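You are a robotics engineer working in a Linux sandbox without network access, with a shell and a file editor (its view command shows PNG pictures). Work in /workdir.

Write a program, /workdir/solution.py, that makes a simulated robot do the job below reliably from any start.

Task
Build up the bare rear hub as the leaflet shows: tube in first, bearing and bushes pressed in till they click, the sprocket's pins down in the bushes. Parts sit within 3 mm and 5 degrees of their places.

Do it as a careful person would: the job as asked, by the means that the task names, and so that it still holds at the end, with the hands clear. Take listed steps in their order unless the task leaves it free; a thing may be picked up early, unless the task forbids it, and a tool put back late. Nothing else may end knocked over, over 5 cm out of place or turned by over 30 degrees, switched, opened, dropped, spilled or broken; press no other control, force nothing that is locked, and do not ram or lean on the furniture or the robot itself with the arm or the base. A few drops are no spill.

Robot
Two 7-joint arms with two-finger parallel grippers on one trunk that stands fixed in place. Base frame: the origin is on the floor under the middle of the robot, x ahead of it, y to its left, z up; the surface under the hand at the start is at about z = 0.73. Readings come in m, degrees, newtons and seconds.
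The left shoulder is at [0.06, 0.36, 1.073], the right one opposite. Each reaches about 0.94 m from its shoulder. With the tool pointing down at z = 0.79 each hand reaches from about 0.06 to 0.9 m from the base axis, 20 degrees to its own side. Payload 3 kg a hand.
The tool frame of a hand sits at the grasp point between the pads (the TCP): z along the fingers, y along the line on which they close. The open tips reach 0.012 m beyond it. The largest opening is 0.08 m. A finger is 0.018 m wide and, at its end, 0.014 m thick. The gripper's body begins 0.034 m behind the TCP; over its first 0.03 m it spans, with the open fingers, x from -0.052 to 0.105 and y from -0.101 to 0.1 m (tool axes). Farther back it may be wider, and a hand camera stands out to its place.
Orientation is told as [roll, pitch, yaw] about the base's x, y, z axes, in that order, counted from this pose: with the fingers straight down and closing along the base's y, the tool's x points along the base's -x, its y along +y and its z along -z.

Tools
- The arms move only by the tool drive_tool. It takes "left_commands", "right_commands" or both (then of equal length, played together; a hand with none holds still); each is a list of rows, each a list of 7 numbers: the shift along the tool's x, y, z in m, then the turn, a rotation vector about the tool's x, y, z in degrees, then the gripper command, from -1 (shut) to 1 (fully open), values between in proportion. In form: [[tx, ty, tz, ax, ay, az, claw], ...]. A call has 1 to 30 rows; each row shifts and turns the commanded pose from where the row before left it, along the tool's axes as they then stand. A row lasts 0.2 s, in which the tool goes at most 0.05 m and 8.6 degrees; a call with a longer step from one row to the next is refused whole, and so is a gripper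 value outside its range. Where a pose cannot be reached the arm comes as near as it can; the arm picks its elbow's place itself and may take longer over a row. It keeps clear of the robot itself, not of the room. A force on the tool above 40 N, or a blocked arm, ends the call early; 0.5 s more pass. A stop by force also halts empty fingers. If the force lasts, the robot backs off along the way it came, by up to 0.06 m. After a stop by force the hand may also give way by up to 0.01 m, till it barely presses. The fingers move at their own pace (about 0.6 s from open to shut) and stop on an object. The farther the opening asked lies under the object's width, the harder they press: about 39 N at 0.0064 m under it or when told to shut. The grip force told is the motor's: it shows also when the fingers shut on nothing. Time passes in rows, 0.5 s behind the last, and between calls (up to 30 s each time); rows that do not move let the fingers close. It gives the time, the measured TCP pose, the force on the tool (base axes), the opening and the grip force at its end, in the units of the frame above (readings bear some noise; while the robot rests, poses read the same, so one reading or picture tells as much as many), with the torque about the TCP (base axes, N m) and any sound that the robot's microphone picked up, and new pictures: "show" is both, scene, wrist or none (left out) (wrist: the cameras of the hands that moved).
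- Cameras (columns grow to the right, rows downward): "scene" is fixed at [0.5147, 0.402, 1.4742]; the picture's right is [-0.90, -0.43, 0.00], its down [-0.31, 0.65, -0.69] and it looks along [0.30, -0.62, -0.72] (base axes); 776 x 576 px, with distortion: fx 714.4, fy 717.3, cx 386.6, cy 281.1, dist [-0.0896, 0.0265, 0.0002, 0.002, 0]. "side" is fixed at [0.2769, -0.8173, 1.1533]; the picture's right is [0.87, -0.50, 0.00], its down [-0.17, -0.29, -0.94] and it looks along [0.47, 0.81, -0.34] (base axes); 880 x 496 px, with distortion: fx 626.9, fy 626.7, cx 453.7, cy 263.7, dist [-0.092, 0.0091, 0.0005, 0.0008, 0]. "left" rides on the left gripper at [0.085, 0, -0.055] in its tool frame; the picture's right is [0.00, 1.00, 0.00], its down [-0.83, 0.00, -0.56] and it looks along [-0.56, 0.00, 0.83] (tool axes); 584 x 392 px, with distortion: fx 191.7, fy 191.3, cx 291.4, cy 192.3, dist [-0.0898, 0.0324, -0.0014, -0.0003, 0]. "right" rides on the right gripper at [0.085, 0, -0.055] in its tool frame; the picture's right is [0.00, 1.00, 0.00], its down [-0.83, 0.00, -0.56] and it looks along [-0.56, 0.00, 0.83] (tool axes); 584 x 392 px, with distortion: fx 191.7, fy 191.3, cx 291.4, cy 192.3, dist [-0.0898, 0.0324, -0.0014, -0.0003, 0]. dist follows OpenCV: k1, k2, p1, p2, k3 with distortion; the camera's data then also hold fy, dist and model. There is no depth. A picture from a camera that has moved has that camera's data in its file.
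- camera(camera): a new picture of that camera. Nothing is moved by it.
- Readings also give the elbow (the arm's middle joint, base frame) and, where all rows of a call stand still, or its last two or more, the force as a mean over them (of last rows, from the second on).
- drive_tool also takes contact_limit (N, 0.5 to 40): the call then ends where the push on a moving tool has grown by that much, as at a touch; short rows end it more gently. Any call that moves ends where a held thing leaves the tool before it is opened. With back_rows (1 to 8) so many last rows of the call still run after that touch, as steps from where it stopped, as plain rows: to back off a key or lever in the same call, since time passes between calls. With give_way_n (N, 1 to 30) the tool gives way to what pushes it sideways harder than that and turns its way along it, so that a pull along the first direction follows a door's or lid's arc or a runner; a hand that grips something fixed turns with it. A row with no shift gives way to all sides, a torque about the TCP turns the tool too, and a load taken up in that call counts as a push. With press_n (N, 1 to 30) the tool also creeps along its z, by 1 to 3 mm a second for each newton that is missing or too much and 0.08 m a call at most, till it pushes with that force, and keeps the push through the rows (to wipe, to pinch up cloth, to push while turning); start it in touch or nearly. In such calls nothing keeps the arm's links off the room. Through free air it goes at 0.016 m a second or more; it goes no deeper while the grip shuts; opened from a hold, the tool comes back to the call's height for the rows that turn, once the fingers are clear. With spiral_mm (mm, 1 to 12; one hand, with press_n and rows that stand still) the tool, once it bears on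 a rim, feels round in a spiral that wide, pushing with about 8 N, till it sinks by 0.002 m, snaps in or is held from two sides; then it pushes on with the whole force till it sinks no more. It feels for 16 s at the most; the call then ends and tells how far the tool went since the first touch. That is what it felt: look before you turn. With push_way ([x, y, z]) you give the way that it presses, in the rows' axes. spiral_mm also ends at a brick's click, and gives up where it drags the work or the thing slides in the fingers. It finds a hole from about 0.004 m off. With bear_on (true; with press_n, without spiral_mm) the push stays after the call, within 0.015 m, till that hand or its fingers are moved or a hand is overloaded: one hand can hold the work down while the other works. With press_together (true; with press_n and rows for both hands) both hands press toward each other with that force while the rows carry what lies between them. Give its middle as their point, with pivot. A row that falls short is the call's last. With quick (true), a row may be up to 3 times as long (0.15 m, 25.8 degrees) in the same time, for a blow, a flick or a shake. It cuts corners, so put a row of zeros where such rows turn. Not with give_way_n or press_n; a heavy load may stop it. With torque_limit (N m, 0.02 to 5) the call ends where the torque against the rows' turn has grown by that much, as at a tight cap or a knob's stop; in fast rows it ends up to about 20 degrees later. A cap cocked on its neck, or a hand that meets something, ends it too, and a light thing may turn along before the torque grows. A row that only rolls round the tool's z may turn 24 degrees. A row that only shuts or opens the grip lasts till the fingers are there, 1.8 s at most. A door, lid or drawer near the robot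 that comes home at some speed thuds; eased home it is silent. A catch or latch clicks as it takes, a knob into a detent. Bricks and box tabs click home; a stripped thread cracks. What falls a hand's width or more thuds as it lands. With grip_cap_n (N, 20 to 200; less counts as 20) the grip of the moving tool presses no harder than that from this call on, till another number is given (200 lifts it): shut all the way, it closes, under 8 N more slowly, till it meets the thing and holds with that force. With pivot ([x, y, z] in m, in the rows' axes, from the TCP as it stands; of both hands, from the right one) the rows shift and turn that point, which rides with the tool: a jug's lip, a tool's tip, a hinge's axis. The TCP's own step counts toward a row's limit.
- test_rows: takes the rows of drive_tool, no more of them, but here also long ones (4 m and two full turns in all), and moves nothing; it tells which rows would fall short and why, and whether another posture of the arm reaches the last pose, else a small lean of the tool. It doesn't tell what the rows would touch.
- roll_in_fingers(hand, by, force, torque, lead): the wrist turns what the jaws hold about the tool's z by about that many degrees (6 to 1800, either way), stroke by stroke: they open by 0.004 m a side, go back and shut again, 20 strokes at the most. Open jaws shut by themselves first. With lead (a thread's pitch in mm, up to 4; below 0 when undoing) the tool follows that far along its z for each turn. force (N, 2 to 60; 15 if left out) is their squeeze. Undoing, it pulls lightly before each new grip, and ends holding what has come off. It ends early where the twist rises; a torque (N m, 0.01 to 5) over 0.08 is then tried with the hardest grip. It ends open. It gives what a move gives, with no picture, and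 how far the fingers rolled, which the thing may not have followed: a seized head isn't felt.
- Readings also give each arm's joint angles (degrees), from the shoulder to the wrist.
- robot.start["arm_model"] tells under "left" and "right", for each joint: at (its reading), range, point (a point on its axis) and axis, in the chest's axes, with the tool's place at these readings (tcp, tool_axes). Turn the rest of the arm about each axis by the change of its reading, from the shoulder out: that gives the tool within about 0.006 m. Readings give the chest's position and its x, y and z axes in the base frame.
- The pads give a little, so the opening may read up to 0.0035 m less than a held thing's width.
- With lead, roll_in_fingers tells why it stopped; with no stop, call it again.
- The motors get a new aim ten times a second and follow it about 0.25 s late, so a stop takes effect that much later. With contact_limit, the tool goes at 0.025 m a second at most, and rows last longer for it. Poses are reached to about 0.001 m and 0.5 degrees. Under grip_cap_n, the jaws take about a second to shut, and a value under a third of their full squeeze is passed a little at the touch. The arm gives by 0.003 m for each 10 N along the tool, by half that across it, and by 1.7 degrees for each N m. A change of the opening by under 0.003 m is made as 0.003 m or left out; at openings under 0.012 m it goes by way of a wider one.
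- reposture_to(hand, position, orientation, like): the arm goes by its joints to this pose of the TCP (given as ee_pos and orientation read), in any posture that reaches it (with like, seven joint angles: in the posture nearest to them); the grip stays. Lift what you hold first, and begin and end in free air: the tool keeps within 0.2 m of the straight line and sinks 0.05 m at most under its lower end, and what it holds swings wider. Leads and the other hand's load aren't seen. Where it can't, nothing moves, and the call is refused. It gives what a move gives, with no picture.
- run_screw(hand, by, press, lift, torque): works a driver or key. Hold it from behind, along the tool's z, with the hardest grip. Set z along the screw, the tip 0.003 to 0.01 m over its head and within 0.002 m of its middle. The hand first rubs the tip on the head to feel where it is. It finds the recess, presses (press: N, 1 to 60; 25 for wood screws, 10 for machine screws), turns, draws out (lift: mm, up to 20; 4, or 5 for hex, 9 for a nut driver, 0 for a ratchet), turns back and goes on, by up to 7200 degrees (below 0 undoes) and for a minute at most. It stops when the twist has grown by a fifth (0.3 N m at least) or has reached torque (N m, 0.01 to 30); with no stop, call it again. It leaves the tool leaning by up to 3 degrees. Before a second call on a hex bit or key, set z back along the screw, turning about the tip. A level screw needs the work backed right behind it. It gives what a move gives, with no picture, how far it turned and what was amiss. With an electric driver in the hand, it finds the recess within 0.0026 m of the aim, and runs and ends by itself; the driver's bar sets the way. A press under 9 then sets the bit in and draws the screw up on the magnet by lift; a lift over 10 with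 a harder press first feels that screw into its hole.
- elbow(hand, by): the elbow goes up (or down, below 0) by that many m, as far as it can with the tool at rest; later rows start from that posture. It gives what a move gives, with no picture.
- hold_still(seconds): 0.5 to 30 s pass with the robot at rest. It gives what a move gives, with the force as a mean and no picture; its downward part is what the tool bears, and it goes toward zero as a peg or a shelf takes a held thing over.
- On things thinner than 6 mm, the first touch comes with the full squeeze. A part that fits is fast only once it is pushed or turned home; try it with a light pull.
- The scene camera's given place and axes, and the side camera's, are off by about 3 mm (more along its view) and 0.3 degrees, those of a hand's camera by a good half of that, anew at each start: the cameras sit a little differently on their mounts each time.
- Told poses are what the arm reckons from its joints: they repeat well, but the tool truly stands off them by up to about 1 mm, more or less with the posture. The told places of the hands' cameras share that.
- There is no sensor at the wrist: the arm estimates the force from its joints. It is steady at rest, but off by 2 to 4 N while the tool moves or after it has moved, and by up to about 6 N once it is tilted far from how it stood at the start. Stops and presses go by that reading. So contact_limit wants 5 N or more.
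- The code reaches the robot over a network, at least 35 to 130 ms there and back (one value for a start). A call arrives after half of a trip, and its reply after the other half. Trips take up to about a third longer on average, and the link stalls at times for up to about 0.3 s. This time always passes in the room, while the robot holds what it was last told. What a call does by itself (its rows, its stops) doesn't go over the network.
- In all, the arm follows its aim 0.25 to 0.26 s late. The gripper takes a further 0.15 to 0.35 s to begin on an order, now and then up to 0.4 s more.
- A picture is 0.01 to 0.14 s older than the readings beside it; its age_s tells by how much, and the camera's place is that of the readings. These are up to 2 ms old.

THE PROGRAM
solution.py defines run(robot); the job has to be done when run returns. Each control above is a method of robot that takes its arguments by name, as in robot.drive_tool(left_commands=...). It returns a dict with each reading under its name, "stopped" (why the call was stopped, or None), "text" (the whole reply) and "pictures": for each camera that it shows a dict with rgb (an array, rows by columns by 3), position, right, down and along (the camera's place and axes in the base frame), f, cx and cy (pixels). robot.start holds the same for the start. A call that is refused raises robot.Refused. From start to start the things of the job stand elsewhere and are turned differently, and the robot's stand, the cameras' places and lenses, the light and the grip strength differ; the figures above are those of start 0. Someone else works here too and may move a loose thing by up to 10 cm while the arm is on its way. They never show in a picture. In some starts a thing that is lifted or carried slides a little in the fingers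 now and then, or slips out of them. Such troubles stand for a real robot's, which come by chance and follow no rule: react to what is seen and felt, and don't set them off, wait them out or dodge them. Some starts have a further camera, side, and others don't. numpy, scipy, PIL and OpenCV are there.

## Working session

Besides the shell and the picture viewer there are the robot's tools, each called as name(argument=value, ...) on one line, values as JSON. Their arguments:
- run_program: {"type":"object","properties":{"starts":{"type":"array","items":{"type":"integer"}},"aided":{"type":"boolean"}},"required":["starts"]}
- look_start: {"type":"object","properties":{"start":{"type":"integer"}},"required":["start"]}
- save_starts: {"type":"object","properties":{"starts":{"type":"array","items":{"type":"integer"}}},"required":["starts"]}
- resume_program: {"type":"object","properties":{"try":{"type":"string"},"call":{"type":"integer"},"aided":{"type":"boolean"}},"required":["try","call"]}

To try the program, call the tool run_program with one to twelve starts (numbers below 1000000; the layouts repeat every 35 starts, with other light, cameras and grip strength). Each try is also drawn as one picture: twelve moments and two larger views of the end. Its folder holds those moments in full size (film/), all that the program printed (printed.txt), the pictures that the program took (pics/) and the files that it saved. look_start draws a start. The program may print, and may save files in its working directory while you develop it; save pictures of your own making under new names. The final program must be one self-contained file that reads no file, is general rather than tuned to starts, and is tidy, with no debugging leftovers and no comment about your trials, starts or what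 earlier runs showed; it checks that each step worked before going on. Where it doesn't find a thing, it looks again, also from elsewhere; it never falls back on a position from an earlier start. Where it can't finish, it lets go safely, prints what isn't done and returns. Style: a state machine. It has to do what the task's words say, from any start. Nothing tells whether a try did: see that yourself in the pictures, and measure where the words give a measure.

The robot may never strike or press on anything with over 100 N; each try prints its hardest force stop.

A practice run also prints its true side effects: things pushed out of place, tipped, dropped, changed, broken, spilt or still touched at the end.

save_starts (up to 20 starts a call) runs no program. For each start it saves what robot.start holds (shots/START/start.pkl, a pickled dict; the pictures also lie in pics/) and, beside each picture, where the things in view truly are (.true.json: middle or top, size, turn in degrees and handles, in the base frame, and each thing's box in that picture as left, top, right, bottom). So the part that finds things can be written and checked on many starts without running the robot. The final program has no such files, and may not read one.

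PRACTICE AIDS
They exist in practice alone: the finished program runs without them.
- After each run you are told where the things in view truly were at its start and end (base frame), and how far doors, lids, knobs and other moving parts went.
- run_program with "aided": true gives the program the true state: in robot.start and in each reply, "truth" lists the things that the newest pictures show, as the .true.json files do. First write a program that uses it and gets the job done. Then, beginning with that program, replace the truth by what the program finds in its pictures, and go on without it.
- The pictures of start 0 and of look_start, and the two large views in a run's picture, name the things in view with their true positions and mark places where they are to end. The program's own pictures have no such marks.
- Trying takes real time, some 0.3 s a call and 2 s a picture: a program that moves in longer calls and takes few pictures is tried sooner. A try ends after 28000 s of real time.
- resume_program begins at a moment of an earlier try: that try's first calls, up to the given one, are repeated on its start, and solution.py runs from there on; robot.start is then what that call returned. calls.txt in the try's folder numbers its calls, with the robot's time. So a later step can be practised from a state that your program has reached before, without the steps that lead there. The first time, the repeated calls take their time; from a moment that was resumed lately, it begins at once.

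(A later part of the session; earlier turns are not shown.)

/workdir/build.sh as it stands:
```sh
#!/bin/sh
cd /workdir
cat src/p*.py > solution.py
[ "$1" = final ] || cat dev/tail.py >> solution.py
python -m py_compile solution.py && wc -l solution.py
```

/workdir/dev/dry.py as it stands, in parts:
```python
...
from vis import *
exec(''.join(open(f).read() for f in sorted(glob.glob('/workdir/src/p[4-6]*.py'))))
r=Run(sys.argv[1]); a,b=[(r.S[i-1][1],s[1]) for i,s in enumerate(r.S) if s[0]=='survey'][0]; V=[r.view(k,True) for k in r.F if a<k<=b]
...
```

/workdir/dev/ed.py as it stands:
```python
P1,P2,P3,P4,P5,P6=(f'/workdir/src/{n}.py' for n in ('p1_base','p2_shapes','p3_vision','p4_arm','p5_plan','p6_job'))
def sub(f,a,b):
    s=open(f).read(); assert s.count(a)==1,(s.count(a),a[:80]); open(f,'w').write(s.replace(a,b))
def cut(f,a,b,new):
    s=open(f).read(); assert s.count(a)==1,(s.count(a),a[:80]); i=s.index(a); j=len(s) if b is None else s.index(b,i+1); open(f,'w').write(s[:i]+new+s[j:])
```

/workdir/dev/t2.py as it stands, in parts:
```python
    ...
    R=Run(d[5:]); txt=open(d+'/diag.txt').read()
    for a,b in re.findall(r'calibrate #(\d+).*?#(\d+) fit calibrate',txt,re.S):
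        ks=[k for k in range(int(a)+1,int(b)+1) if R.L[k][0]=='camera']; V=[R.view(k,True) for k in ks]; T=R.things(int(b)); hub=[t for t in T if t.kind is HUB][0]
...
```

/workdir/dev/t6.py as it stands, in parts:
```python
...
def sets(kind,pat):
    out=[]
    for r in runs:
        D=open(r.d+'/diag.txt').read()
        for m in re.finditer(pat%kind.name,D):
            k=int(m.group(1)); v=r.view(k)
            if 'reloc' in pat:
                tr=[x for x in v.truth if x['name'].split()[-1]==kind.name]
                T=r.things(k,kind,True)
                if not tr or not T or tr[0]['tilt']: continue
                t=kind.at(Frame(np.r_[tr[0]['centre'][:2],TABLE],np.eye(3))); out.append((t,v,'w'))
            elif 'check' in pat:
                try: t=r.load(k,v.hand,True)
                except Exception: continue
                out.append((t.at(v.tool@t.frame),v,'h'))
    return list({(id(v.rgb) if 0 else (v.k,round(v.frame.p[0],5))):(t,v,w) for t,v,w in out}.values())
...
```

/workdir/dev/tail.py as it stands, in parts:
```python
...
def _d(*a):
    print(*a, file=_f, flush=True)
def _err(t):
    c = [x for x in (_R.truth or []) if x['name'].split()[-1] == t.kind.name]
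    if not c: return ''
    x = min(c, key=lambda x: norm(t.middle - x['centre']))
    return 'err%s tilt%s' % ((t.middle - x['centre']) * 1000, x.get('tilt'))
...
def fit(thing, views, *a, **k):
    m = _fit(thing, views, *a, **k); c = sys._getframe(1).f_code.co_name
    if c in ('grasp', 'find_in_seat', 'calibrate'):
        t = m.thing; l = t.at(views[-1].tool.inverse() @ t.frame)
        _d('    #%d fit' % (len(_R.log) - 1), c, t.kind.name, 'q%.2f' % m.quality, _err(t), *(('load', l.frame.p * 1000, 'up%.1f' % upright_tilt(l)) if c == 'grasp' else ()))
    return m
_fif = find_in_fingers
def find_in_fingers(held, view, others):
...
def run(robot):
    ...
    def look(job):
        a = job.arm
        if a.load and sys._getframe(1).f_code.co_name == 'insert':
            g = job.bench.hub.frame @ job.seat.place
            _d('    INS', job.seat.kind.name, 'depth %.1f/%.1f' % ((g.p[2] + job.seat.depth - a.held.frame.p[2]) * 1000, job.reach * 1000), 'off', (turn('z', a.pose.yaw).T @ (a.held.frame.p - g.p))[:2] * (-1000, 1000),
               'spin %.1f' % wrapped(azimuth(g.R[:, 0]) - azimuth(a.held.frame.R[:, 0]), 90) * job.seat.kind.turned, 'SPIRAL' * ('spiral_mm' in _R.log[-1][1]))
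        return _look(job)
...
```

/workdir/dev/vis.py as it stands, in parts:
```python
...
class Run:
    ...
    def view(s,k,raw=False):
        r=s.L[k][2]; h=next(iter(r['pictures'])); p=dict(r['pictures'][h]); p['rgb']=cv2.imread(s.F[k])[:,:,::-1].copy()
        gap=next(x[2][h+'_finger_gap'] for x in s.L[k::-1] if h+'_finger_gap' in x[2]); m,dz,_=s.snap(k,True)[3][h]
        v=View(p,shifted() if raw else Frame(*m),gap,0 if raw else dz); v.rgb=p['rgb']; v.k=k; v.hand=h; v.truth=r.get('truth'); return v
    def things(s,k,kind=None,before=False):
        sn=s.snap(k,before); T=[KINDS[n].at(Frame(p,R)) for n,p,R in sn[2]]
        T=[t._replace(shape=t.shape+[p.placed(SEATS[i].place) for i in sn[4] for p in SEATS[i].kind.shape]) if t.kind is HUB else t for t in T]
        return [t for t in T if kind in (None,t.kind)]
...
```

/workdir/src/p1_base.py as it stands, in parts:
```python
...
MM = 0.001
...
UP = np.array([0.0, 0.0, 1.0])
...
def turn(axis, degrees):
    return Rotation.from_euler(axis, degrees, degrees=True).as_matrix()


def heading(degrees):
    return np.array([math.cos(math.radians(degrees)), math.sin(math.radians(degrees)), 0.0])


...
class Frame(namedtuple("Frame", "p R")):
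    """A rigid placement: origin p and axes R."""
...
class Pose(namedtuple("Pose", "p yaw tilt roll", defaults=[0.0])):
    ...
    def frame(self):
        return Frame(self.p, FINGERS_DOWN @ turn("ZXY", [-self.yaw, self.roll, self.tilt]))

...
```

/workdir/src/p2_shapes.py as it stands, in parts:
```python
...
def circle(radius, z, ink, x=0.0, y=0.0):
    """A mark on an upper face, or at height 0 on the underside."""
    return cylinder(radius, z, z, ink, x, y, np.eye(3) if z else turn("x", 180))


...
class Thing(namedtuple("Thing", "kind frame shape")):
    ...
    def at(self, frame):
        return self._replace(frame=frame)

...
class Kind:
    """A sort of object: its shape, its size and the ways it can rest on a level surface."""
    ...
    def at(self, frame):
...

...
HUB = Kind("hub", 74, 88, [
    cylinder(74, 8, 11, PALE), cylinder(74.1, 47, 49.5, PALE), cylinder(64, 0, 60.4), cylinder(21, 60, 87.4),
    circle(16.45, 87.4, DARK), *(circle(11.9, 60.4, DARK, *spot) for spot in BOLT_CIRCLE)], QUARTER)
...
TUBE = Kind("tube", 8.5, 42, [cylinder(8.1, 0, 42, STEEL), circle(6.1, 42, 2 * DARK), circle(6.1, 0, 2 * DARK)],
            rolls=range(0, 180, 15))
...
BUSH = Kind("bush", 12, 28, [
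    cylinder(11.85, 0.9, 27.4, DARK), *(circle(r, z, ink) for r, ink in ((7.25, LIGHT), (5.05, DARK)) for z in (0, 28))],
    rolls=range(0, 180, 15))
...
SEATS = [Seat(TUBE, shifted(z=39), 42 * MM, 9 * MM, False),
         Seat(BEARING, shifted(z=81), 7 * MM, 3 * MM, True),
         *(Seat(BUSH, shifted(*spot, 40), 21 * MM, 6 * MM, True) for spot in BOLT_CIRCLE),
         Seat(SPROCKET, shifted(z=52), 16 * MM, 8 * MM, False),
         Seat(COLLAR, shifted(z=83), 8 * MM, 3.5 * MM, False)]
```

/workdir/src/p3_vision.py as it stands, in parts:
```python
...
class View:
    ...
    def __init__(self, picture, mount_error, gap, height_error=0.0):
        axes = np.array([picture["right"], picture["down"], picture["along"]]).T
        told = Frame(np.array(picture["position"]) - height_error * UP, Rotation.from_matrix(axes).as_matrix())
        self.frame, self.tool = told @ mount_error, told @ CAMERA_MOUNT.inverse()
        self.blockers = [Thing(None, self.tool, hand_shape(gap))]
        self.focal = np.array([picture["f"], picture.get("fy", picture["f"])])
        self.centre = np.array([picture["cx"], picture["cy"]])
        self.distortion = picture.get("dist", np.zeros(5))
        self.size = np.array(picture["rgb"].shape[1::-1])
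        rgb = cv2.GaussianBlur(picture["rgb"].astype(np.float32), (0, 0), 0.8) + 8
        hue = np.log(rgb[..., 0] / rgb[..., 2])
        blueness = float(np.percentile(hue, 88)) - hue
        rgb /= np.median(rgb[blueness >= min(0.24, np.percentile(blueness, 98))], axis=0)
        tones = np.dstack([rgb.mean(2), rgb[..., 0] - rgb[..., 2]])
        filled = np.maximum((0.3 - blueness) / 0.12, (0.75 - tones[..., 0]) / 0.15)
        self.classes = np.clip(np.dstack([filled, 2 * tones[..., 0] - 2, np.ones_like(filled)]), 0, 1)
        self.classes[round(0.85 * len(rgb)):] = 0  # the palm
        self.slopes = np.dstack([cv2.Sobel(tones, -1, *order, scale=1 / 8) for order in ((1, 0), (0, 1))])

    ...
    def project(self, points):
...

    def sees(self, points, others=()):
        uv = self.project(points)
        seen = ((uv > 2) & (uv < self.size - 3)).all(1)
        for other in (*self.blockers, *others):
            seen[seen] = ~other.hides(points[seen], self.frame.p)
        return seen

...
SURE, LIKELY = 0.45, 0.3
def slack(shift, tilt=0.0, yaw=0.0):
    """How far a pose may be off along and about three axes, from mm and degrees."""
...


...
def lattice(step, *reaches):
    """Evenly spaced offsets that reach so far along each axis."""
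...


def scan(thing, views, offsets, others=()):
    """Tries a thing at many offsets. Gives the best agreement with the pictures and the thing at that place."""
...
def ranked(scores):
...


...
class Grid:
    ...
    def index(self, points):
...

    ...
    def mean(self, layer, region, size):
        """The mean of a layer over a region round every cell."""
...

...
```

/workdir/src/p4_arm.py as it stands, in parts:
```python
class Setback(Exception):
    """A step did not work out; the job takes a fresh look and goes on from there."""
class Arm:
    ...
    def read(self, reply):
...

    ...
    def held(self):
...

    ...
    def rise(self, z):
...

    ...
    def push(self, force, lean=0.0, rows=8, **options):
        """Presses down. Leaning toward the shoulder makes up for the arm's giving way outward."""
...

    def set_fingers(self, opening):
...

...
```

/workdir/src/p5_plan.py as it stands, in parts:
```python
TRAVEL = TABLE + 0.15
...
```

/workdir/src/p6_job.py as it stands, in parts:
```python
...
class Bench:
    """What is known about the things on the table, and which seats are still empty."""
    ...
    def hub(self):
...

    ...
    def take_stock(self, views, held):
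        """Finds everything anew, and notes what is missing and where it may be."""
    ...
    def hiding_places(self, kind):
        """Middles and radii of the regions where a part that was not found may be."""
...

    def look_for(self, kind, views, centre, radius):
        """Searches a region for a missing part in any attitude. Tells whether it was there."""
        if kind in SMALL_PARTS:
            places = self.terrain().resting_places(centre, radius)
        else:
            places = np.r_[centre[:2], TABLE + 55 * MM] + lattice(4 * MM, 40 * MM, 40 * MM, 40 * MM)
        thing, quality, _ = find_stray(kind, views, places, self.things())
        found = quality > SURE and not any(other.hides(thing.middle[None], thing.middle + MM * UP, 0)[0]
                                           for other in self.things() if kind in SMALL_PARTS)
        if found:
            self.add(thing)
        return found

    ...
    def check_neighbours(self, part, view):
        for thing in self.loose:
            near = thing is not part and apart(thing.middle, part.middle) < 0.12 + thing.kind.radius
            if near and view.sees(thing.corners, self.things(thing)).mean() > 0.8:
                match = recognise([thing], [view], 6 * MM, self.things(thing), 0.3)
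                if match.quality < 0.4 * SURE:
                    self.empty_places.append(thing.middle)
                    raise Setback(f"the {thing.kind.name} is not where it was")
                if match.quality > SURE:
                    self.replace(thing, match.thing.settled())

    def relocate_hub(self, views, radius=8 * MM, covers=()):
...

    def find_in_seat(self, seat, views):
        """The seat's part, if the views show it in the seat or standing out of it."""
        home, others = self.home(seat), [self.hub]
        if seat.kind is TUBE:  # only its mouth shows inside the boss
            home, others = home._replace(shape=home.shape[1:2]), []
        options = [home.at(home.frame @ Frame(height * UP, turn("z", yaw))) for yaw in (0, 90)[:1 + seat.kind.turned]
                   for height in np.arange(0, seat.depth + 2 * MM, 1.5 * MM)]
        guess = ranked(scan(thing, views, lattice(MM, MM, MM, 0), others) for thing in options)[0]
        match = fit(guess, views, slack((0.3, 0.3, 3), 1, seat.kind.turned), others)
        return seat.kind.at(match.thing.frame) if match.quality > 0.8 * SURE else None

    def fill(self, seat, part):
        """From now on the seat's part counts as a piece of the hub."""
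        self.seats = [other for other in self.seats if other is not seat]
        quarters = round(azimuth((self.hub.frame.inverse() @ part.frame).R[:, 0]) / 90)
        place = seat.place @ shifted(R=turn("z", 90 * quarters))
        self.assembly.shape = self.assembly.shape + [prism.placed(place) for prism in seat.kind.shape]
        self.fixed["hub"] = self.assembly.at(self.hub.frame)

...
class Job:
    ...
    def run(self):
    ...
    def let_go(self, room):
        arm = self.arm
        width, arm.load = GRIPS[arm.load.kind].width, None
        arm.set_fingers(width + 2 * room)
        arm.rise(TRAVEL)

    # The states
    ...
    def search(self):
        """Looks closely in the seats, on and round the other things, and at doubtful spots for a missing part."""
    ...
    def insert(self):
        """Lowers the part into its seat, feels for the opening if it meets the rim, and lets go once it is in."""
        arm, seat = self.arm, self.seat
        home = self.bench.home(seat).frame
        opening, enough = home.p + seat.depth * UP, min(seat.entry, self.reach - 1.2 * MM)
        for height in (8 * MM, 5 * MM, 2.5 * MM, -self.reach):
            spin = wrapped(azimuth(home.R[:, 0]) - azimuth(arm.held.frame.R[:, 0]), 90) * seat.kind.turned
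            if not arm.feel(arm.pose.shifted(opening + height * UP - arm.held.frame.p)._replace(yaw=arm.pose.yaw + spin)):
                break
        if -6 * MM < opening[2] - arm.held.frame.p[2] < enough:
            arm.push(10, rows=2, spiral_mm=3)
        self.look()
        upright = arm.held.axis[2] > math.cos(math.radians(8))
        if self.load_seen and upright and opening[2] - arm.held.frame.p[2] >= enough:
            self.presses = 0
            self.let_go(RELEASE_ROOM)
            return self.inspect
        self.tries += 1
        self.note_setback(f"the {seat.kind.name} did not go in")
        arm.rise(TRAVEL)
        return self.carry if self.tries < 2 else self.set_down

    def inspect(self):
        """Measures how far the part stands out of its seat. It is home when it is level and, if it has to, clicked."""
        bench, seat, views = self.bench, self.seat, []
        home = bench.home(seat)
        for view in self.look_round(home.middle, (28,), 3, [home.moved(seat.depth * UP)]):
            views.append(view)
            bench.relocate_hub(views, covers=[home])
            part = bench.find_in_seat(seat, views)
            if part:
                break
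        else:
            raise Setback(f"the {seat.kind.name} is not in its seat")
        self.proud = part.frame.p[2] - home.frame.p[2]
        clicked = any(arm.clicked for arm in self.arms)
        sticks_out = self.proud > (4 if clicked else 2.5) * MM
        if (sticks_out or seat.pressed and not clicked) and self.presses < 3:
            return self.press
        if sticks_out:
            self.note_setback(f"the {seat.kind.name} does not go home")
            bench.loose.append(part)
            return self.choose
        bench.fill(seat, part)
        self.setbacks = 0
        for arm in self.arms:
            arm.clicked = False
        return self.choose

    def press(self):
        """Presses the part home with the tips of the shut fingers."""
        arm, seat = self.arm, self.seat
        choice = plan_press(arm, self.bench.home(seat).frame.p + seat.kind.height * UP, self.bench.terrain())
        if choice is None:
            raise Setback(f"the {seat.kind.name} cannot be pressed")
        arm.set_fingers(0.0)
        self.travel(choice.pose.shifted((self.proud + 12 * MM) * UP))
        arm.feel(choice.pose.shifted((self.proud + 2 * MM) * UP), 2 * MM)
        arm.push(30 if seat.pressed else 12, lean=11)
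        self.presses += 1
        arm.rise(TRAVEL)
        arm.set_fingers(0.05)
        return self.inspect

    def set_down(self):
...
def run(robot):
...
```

```bash
cd /workdir && grep -h -B1 "left the tool" runs/012*/diag.txt | grep -v "^--" | cut -c1-105; cat > dev/e4.py <<'E'
from ed import *
sub(P3,'''        hue = np.log(''','''        self.light = rgb.mean(2) - 8
        self.light -= np.percentile(self.light, 0.2) / 2
        hue = np.log(''')
sub(P3,'''    def sees(self, points, others=()):''','''    def shade(self, middle, radius):
        """The mean brightness along a level circle."""
        uv = self.project(middle + radius * np.array([[heading(angle) for angle in range(0, 360, 30)]]))
        return cv2.remap(self.light, uv.astype(np.float32), None, cv2.INTER_LINEAR, None, cv2.BORDER_REPLICATE).mean()

    def sees(self, points, others=()):''')
sub(P3,'''    if match.quality > SURE:
        return match
    offsets''','''    if match.quality > LIKELY:
        return match
    offsets''')
cut(P6,'''    def find_in_seat(''','''    def fill(''','''    def find_in_seat(self, seat, views):
        """The seat's part, if the views show it in the seat or standing out of it."""
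        home = self.home(seat)
        options = [home.at(home.frame @ Frame(height * UP, turn("z", yaw))) for yaw in (0, 90)[:1 + seat.kind.turned]
                   for height in np.arange(0, seat.depth + 2 * MM, 1.5 * MM)]
        if seat.kind is TUBE:  # inside the boss it shows only as a black mouth
            rim = sum(view.shade(self.hub.frame.p + HUB.height * UP, 18.7 * MM) for view in views)
            mouths = [sum(view.shade(tube.frame.p + TUBE.height * UP, 4 * MM) for view in views) for tube in options]
            return options[np.argmin(mouths)] if min(mouths) < 0.11 * rim else None
        guess = ranked(scan(thing, views, lattice(MM, MM, MM, 0), [self.hub]) for thing in options)[0]
        match = fit(guess, views, slack((0.3, 0.3, 3), 1, seat.kind.turned), [self.hub])
        return match.thing if match.quality > 0.8 * SURE else None

''')
sub(P6,'''        if -6 * MM < opening[2] - arm.held.frame.p[2] < enough:
            arm.push(10, rows=2, spiral_mm=3)
''','''        for search in ({}, {"spiral_mm": 3}):
            if -8 * MM < opening[2] - arm.held.frame.p[2] < enough:
                arm.push(10, rows=4, **search)
''')
sub(P6,'''        sticks_out = self.proud > (4 if clicked else 2.5) * MM
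''','''        sticks_out = self.proud > (5 if clicked or seat.kind is TUBE else 2.5) * MM
''')
sub(P6,'''        if choice is None:
            raise Setback(f"the {seat.kind.name} cannot be pressed")
        arm.set_fingers(0.0)
''','''        self.presses += 1
        if choice is None:
            return self.inspect
        arm.set_fingers(0.0)
''')
sub(P6,'''        self.presses += 1
        arm.rise(TRAVEL)
''','''        arm.rise(TRAVEL)
''')
sub(P6,"found = quality > SURE and not","found = quality > 0.52 and not")
sub(P2,"7 * MM, 3 * MM, True)","7 * MM, 1.8 * MM, True)")
T='/workdir/dev/tail.py'
sub(T,"_fif = find_in_fingers","""_fis = Bench.find_in_seat
def _fis2(b, seat, views):
    t = _fis(b, seat, views)
    if seat.kind is TUBE: _d('    #%d seat tube' % (len(_R.log) - 1), t and _err(t))
    return t
Bench.find_in_seat = _fis2
_fif = find_in_fingers""")
sub(T,"'SPIRAL' * ('spiral_mm' in _R.log[-1][1])","'SPIRAL' * ('spiral_mm' in _R.log[-1][1]) or 'PUSH' * ('press_n' in _R.log[-1][1])")
E
python dev/e4.py; ./build.sh; cat > dev/t5.py <<'E'
from vis import *
import re
exec(''.join(open(f).read() for f in sorted(glob.glob('/workdir/src/p[4-6]*.py'))))
for name in sorted(glob.glob('runs/01[12]_*')):
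    r=Run(name[5:]); D=open(r.d+'/diag.txt').read(); D=D[D.index('INS tube'):]
    k=int(re.search(r'#(\d+) fit find_in_seat tube',D).group(1)); k0=int(re.search(r'#(\d+) fit calibrate',open(r.d+'/diag.txt').read()).group(1))
    B=Bench(); B.fixed['hub']=r.things(k,HUB)[0]; ks=[j for j in r.F if j<=k0][-4:]
    t=B.find_in_seat(SEATS[0],[r.view(k)]); print(t and round((t.frame.p[2]-.769)*1000,1),sum(B.find_in_seat(SEATS[0],[r.view(j)]) is not None for j in ks),end=' ; ')
E
python dev/t5.py
```

```text
carry #293 t1535 right
    #294 r 25 {} [644.3  68.4 879.7] F [-0.3, -0.1, 0.0] g 0.0 stopped in row 9 (right hand): the held th
    #385 fit grasp bush q0.64 err[-0.4 -0.3 -0. ] tilt0 load [-8.6  0.2 26.1] up19.9
    #386 r 10 {} [670.6 217.2 838.7] F [1.1, 1.4, -0.6] g 0.0 stopped in row 7 (right hand): the held thi
carry #409 t1794 right
    #410 r 12 {} [706.2  26.7 880.7] F [-0.5, 2.7, 1.3] g 0.0 stopped in row 6 (right hand): the held thi
    #467 fit grasp sprocket q0.86 err[-1.2  0.4  0. ] tilt0 load [-11.    0.2  42.3] up15.2
    #468 r 9 {} [ 597.9 -160.1  828.7] F [0.6, -0.8, 0.2] g 0.0437 stopped in row 5 (right hand): the hel
    #490 fit grasp sprocket q0.85 err[-1.6 -0.2  0. ] tilt0 load [-10.6   0.3  42.4] up14.9
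    #491 r 9 {} [ 598.9 -159.   857.1] F [-0.3, -0.1, 0.6] g 0.0448 stopped in row 7 (right hand): the he
carry #199 t603 left
    #200 l 10 {} [714.4  54.8 878.6] F [0.3, -0.5, 0.0] g 0.0 stopped in row 7 (left hand): the held thin
align #248 t678 right
    #249 r 6 {} [758.8 -48.5 887.2] F [-0.2, 0.2, 1.0] g 0.0 stopped in row 4 (right hand): the held thin
1641 solution.py
-0.1 0 ; 0.0 0 ; 0.1 0 ; -0.1 0 ; -0.0 0 ; 0.0 0 ; 0.0 0 ; 0.1 0 ; 0.1 0 ; -0.0 0 ; 0.0 0 ; 0.0 0 ; 0.0 0 ; 0.0 0 ; 0.0 0 ; 0.0 0 ; 0.0 0 ; 0.0 0 ; 0.0 0 ; 0.0 0 ; 
```

```bash
cd /workdir && cat > dev/t5.py <<'E'
from vis import *
import cProfile,pstats
exec(''.join(open(f).read() for f in sorted(glob.glob('/workdir/src/p[4-6]*.py'))))
r=Run('012_start11'); ks=[j for j in r.F if j<=66][-3:]; V=[r.view(k) for k in ks]
B=Bench(); B.fixed['hub']=r.things(66,HUB)[0]; B.missing=[BUSH]
Kind.attitudes=lambda s:[np.eye(3)]
cProfile.run("print(B.look_for(BUSH,V,*B.hiding_places(BUSH)[0]))",'/tmp/p'); pstats.Stats('/tmp/p').sort_stats('tottime').print_stats(7)
V=[r.view(k,True) for k in list(r.F)[:4]]; B=Bench()
cProfile.run("B.take_stock(V,[])",'/tmp/p'); pstats.Stats('/tmp/p').sort_stats('tottime').print_stats(7)
E
python dev/t5.py | grep -v "^$\|Ordered\|List red\|/tmp/p" | cut -c1-130
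```

```text
False
         3945106 function calls in 15.988 seconds
   ncalls  tottime  percall  cumtime  percall filename:lineno(function)
     6683    2.538    0.000    2.538    0.000 {remap}
     2176    2.416    0.001   14.461    0.007 <string>:494(scan)
    64456    1.824    0.000    2.970    0.000 <string>:172(span)
    37121    1.385    0.000    1.589    0.000 <string>:390(pixels)
   207996    1.302    0.000    1.302    0.000 {method 'reduce' of 'numpy.ufunc' objects}
     6948    0.569    0.000    3.314    0.000 <string>:254(contours)
         8197027 function calls (8196761 primitive calls) in 34.972 seconds
   ncalls  tottime  percall  cumtime  percall filename:lineno(function)
   257742    8.697    0.000   13.376    0.000 <string>:172(span)
   680873    5.151    0.000    5.151    0.000 {method 'reduce' of 'numpy.ufunc' objects}
    64688    2.934    0.000    3.429    0.000 <string>:390(pixels)
   257742    1.960    0.000   15.336    0.000 <string>:178(hides)
     8813    1.886    0.000    1.886    0.000 {remap}
     1418    1.275    0.001   17.711    0.012 <string>:494(scan)
```

```bash
cd /workdir && ls && wc -l src/* dev/tail.py solution.py && cat build.sh && cat src/p1_base.py src/p2*.py
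```

```text
__pycache__
build.sh
dev
old
pics
runs
shots
solution.py
src
start0
   123 src/p1_base.py
   227 src/p2_shapes.py
   308 src/p3_vision.py
   110 src/p4_arm.py
   227 src/p5_plan.py
   533 src/p6_job.py
   113 dev/tail.py
  1641 solution.py
  3282 total
#!/bin/sh
cd /workdir
cat src/p*.py > solution.py
[ "$1" = final ] || cat dev/tail.py >> solution.py
python -m py_compile solution.py && wc -l solution.py
import contextlib
import copy
import itertools
import math
from collections import namedtuple

import cv2
import numpy as np
from scipy.spatial.transform import Rotation

MM = 0.001
TABLE = 0.73
UP = np.array([0.0, 0.0, 1.0])
HANDS = ("left", "right")
FINGERS_DOWN = np.diag([-1.0, 1.0, -1.0])


def turn(axis, degrees):
    return Rotation.from_euler(axis, degrees, degrees=True).as_matrix()


def heading(degrees):
    return np.array([math.cos(math.radians(degrees)), math.sin(math.radians(degrees)), 0.0])


def azimuth(vector):
    return math.degrees(math.atan2(vector[1], vector[0]))


def wrapped(angle, period=360.0):
    return (angle + period / 2) % period - period / 2


def norm(vector):
    return float(np.linalg.norm(vector))


class Frame(namedtuple("Frame", "p R")):
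    """A rigid placement: origin p and axes R."""

    def to_world(self, points):
        return np.asarray(points) @ self.R.T + self.p

    def to_local(self, points):
        return (np.asarray(points) - self.p) @ self.R

    def __matmul__(self, other):
        return Frame(self.to_world(other.p), self.R @ other.R)

    def inverse(self):
        return Frame(-self.p @ self.R, self.R.T)


class Pose(namedtuple("Pose", "p yaw tilt roll", defaults=[0.0])):
    """A tool pose. The yaw is not wrapped, a positive tilt raises the camera, and without roll the jaws close level."""

    @classmethod
    def of(cls, frame, near_yaw):
        spin, roll, tilt = Rotation.from_matrix(FINGERS_DOWN @ frame.R).as_euler("ZXY", degrees=True)
        return cls(frame.p, near_yaw + wrapped(-spin - near_yaw), tilt, roll)

    @property
    def frame(self):
        return Frame(self.p, FINGERS_DOWN @ turn("ZXY", [-self.yaw, self.roll, self.tilt]))

    def shifted(self, by):
        return self._replace(p=self.p + by)

    def at_height(self, z):
        return self._replace(p=np.array([self.p[0], self.p[1], z]))

    def towards(self, goal, step, angle):
        """Evenly spaced poses up to the goal, no more than `step` m and `angle` degrees apart."""
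        swing = math.hypot(goal.yaw - self.yaw, goal.tilt - self.tilt) + abs(goal.roll - self.roll)
        count = max(1, math.ceil(norm(goal.p - self.p) / step), math.ceil(swing / angle))
        return [Pose(*(a + (b - a) * k / count for a, b in zip(self, goal))) for k in range(1, count + 1)]


class Kinematics:
    """Tells how comfortably one arm reaches tool poses."""

    def __init__(self, start, hand):
        model = start["arm_model"][hand]
        chest = np.array(start["chest position"])
        self.points = np.array(model["point"]) + chest
        self.axes = np.array(model["axis"])
        self.axes /= np.linalg.norm(self.axes, axis=1, keepdims=True)
        self.zero = np.radians(model["at"])
        self.limits = np.radians(model["range"])
        self.limits[3, 0] = np.radians(30)  # the arm is at its longest before the elbow meets its stop
        self.tool = Frame(np.array(model["tcp"]) + chest, np.array(model["tool_axes"]).T)
        self.shoulder = self.points[0]
        self.sense = 1.0 if hand == "right" else -1.0

    def radial(self, point):
        return azimuth(point - self.shoulder)

    def forward(self, q):
        R, t = np.tile(np.eye(3), (len(q), 1, 1)), np.zeros((len(q), 3))
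        points, axes = [], []
        for j in range(7):
            points.append(R @ self.points[j] + t)
            axes.append(R @ self.axes[j])
            R = R @ Rotation.from_rotvec(np.outer(q[:, j] - self.zero[j], self.axes[j])).as_matrix()
            t = points[-1] - R @ self.points[j]
        return R @ self.tool.p + t, R @ self.tool.R, np.stack(points, 1), np.stack(axes, 1)

    def solve(self, poses):
        """Joint angles, joint places and the remaining miss, reached by leaning over from the upright tool."""
        goal = np.array([pose.p for pose in poses])
        yaw, tilt, roll = np.array([pose[1:] for pose in poses], float).T
        radial = np.degrees(np.arctan2(*(goal - self.shoulder).T[1::-1]))
        q = np.radians(np.tile([0.0, 30.0, 0.0, 110.0, 0.0, 40.0, 0.0], (len(poses), 1)))
        q[:, 0], q[:, 6] = np.radians(self.sense * radial), np.radians(self.sense * (radial - yaw))
        for lean in np.clip(np.arange(-2, 22) / 10, 0, 1):
            wanted = FINGERS_DOWN @ turn("ZXY", np.c_[-yaw, lean * roll, lean * tilt])
            p, R, points, axes = self.forward(q)
            twist = Rotation.from_matrix(wanted @ R.transpose(0, 2, 1)).as_rotvec()
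            error = np.concatenate([goal - p, 0.3 * twist], 1)
            J = np.concatenate([np.cross(axes, p[:, None] - points), 0.3 * axes], 2)
            gain = np.linalg.solve(J.transpose(0, 2, 1) @ J + 3e-4 * np.eye(6), error[..., None])
            q = np.clip(q + np.clip((J @ gain)[..., 0], -0.3, 0.3), *self.limits.T)
        return np.degrees(q), points, np.linalg.norm(error, axis=1)


def shifted(x=0.0, y=0.0, z=0.0, R=np.eye(3)):
    return Frame(np.array([x, y, z]) * MM, R)


def nudge(motion):
    """The frame reached by a shift (m) and a rotation vector (rad)."""
    return Frame(motion[:3], cv2.Rodrigues(motion[3:])[0])


# Inks tell how brightness and warmth of colour change from inside a contour to outside it.
DARK, LIGHT, WARM, PALE = np.array([1.0, 0.0]), np.array([-1.0, 0.0]), np.array([0.0, -0.8]), np.array([-0.4, -0.8])
SEAL, STEEL = np.array([0.7, -0.4]), np.array([1.0, -1.1])


class Prism:
    """A convex solid, given in mm. Without height it is only a mark on the face that looks along its z."""

    def __init__(self, corners, low, high, ink=None, place=shifted(), spacing=2.5):
        self.recipe = corners, low, high, ink, place, spacing
        self.ink, self.solid = ink, high > low
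        lower, upper = (place.to_world(np.c_[corners, np.full(len(corners), z)] * MM) for z in (low, high))
        self.corners, self.axis = np.r_[lower, upper], place.R[:, 2]
        self.middle = self.corners.mean(0)
        sides = np.cross(np.roll(lower, -1, 0) - lower, self.axis)
        self.normals = np.r_[sides / np.linalg.norm(sides, axis=1, keepdims=True), [-self.axis, self.axis]]
        self.offsets = (self.normals * np.r_[lower, lower[:1], upper[:1]]).sum(1)
        n, samples = len(corners), []
        for k in range(n):
            edges = [(upper[k - 1], upper[k], (k - 1) % n, n + 1), (lower[k - 1], lower[k], (k - 1) % n, n),
                     (lower[k], upper[k], (k - 1) % n, k)]
            for a, b, *faces in edges if self.solid else edges[:1]:
                count = max(1, round(norm(b - a) / (spacing * MM)))
                samples += [(a + (b - a) * (j + 0.5) / count, (b - a) / norm(b - a), faces) for j in range(count)]
        self.points, self.tangents, self.faces = (np.array(column) for column in zip(*samples))

    def placed(self, frame):
        corners, low, high, ink, place, spacing = self.recipe
        return Prism(corners, low, high, ink, frame @ place, spacing)

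    def outline(self, eye):
        """Which edge points lie on the silhouette."""
        facing = self.normals @ eye > self.offsets
        if self.solid:
            return facing[self.faces[:, 0]] != facing[self.faces[:, 1]]
        return np.full(len(self.points), facing[-1])

    def span(self, origins, directions, margin=0.0):
        """Where lines enter and leave the solid, grown by a margin."""
        room, rate = self.offsets + margin - origins @ self.normals.T, directions @ self.normals.T
        t = room / np.where(abs(rate) < 1e-12, 1e-12, rate)
        return np.where(rate <= -1e-12, t, -np.inf).max(-1), np.where(rate > -1e-12, t, np.inf).min(-1)

    def hides(self, points, eye, margin):
        enter, leave = self.span(points, eye - points, margin)
        return np.maximum(enter, 0) < np.minimum(leave, 1)


def cylinder(radius, low, high, ink=None, x=0.0, y=0.0, R=np.eye(3)):
    count = 4 * round(4 + radius / 6)
    corners = np.array([heading(360 * k / count)[:2] for k in range(count)]) * radius / math.cos(math.pi / count)
    return Prism(corners, low, high, ink, shifted(x, y, 0, R), max(2.5, radius / 6))


def circle(radius, z, ink, x=0.0, y=0.0):
    """A mark on an upper face, or at height 0 on the underside."""
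    return cylinder(radius, z, z, ink, x, y, np.eye(3) if z else turn("x", 180))


def box(xs, ys, zs, ink=None, place=shifted(), spacing=5.0):
    return Prism(np.array([(xs[i], ys[j]) for i, j in ((0, 0), (1, 0), (1, 1), (0, 1))]), *zs, ink, place, spacing)


class Thing(namedtuple("Thing", "kind frame shape")):
    """An object at its place. Its origin is the middle of its underside."""

    @property
    def axis(self):
        return self.frame.R[:, 2]

    @property
    def middle(self):
        return self.frame.p + self.axis * self.kind.height / 2

    @property
    def corners(self):
        return self.frame.to_world(np.concatenate([prism.corners for prism in self.shape]))

    @property
    def level(self):
        return self.corners[:, 2].min()

    @property
    def standing(self):
        return abs(self.axis[2]) > 0.5

    @property
    def lean(self):
        """The rotation vector by which it is off standing straight or lying level."""
        straight = self.axis * (UP if self.standing else 1 - UP)
        hinge = np.cross(straight, self.axis) / norm(straight)
        return hinge * math.asin(norm(hinge)) / max(norm(hinge), 1e-9)

    @property
    def on_table(self):
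        return norm(self.lean) < math.radians(4) and self.level < TABLE + 5 * MM

    def at(self, frame):
        return self._replace(frame=frame)

    def moved(self, by):
        return self.at(Frame(self.frame.p + by, self.frame.R))

    def swung(self, rotation, pivot):
        return self.at(nudge(np.r_[pivot, rotation]) @ self.moved(-pivot).frame)

    def set_on(self, level):
        return self.moved((level - self.level) * UP)

    def straightened(self):
        return self.swung(-self.lean, self.middle)

    def settled(self):
        return self.straightened().set_on(TABLE) if self.on_table else self

    def hides(self, points, eye, margin=1.0 * MM):
        points, eye = self.frame.to_local(points), self.frame.to_local(eye)
        return np.any([prism.hides(points, eye, margin) for prism in self.shape if prism.solid], axis=0)

    def contours(self, eye):
        """Points, tangents, outward directions and inks of the contours that the eye sees, in the thing's axes."""
        eye, found = self.frame.to_local(eye), []
        for prism in self.shape:
            if prism.ink is not None:
                shown = prism.outline(eye)
                points = prism.points[shown]
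                found.append(np.c_[points, prism.tangents[shown], points - prism.middle,
                                   np.tile(prism.ink, (len(points), 1))])
        found = np.concatenate(found)
        for prism in self.shape:
            if prism.solid:
                found = found[~prism.hides(found[:, :3], eye, -0.2 * MM)]
        return np.split(found, [3, 6, 9], axis=1)


class Kind:
    """A sort of object: its shape, its size and the ways it can rest on a level surface."""

    def __init__(self, name, radius, height, shape, turns=(0,), rolls=(), flips=False):
        self.name, self.radius, self.height, self.shape = name, radius * MM, height * MM, shape
        self.turned, self.flips = len(turns) > 1, flips
        self.rests = [shifted(R=turn("z", yaw)) for yaw in turns]
        self.rests += [shifted(z=height, R=turn("x", 180))] * flips
        self.rests += [shifted(z=radius, R=turn("z", yaw) @ turn("y", 90)) @ shifted(z=-height / 2) for yaw in rolls]

    def at(self, frame):
        return Thing(self, frame, self.shape)

    def centred(self, middle, R):
        return self.at(Frame(middle - R[:, 2] * self.height / 2, R))

    def attitudes(self):
        """Evenly spread ways in which it may lie when it has fallen on something."""
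        step, most = (12, 48) if self.turned else (18, 180 if self.flips else 90)
        return [turn("yz", [tilt, yaw]) for tilt in range(0, most + 1, step) for yaw in
                np.linspace(0, 360, max(1, round(360 / step * math.sin(math.radians(tilt)))), endpoint=False)]


BOLT_CIRCLE = [40 * heading(90 * k)[:2] for k in range(4)]
QUARTER = range(-40, 50, 10)
HUB = Kind("hub", 74, 88, [
    cylinder(74, 8, 11, PALE), cylinder(74.1, 47, 49.5, PALE), cylinder(64, 0, 60.4), cylinder(21, 60, 87.4),
    circle(16.45, 87.4, DARK), *(circle(11.9, 60.4, DARK, *spot) for spot in BOLT_CIRCLE)], QUARTER)
BOLT_HEAD = np.array([7.5 * heading(45 + 60 * k)[:2] for k in range(6)])
SPROCKET = Kind("sprocket", 67, 38, [
    cylinder(50, 16, 22), cylinder(67, 22, 28), cylinder(27.5, 28, 38), circle(27.5, 38, LIGHT), circle(21.6, 38, DARK),
    *(prism for spot in BOLT_CIRCLE for prism in (
        cylinder(4.6, 0, 16, None, *spot), cylinder(6.5, 28, 33.2, None, *spot),
        Prism(BOLT_HEAD, 33.2, 33.2, LIGHT, shifted(*spot))))], range(0, 180, 10))
TUBE = Kind("tube", 8.5, 42, [cylinder(8.1, 0, 42, STEEL), circle(6.1, 42, 2 * DARK), circle(6.1, 0, 2 * DARK)],
            rolls=range(0, 180, 15))
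BEARING = Kind("bearing", 16, 10, [
    cylinder(16, 0, 10), circle(16.15, 10, PALE), circle(13.2, 10, SEAL), circle(9.05, 10, -SEAL), circle(5.8, 10, DARK)])
BUSH = Kind("bush", 12, 28, [
    cylinder(11.85, 0.9, 27.4, DARK), *(circle(r, z, ink) for r, ink in ((7.25, LIGHT), (5.05, DARK)) for z in (0, 28))],
    rolls=range(0, 180, 15))
COLLAR = Kind("collar", 12, 24, [
    cylinder(5.7, 0, 8.3, WARM), cylinder(11.8, 8.3, 24, WARM), circle(3.65, 24, DARK), circle(3.65, 0, DARK)],
    rolls=range(0, 360, 20), flips=True)
BLOCK = Kind("block", 35, 14, [box((-25, 25), (-25, 25), (0, 14), WARM), circle(6.5, 14, DARK)], QUARTER)
LEAFLET = Kind("leaflet", 210, 265, [
    box((0, 300), (-210, 210), (-2, 0), PALE, shifted(R=turn("y", -62)), 12), box((100, 195), (-210, 210), (0, 150))],
    range(-8, 9, 2))


def hand_shape(gap):
    """Fingers and palm in the tool frame."""
    half, shape = gap / 2 / MM, [box((-20, 20), (-100, 100), (-45, -34)), box((-26, 26), (-100, 100), (-110, -45))]
    for side in (turn("z", 0), turn("z", 180)):
        shape += [box((-9, 9), (half, half + 15), (-8, 12), None, shifted(R=side), 4),
                  box((-9.5, 9.5), (half + 3, half + 21), (-16, -8), None, shifted(R=side)),
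                  box((-10, 10), (half + 6, half + 29), (-34, -16), None, shifted(R=side))]
    return shape


HAND_BACK = [box((72, 110), (-14, 14), (-86, -49)), box((30, 80), (-8, 8), (-100, -72)),
             box((-53, -26), (-16, 16), (-85, -47)), box((-48, 48), (-48, 48), (-270, -110), spacing=20)]


class Grip(namedtuple("Grip", "width level reversible")):
    """How a part is taken: its width, the fingertips' height over its underside, and whether its ends are alike."""


GRIPS = {TUBE: Grip(17 * MM, 24 * MM, True), BEARING: Grip(32 * MM, 5 * MM, True), BUSH: Grip(24 * MM, 13 * MM, True),
         SPROCKET: Grip(56 * MM, 29.5 * MM, False), COLLAR: Grip(24 * MM, 11.5 * MM, False)}


class Seat(namedtuple("Seat", "kind place depth entry pressed")):
    """A part's place in the hub's axes, its depth there and the depth from which it stays in, and if it clicks."""


SEATS = [Seat(TUBE, shifted(z=39), 42 * MM, 9 * MM, False),
         Seat(BEARING, shifted(z=81), 7 * MM, 1.8 * MM, True),
         *(Seat(BUSH, shifted(*spot, 40), 21 * MM, 6 * MM, True) for spot in BOLT_CIRCLE),
         Seat(SPROCKET, shifted(z=52), 16 * MM, 8 * MM, False),
         Seat(COLLAR, shifted(z=83), 8 * MM, 3.5 * MM, False)]
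```

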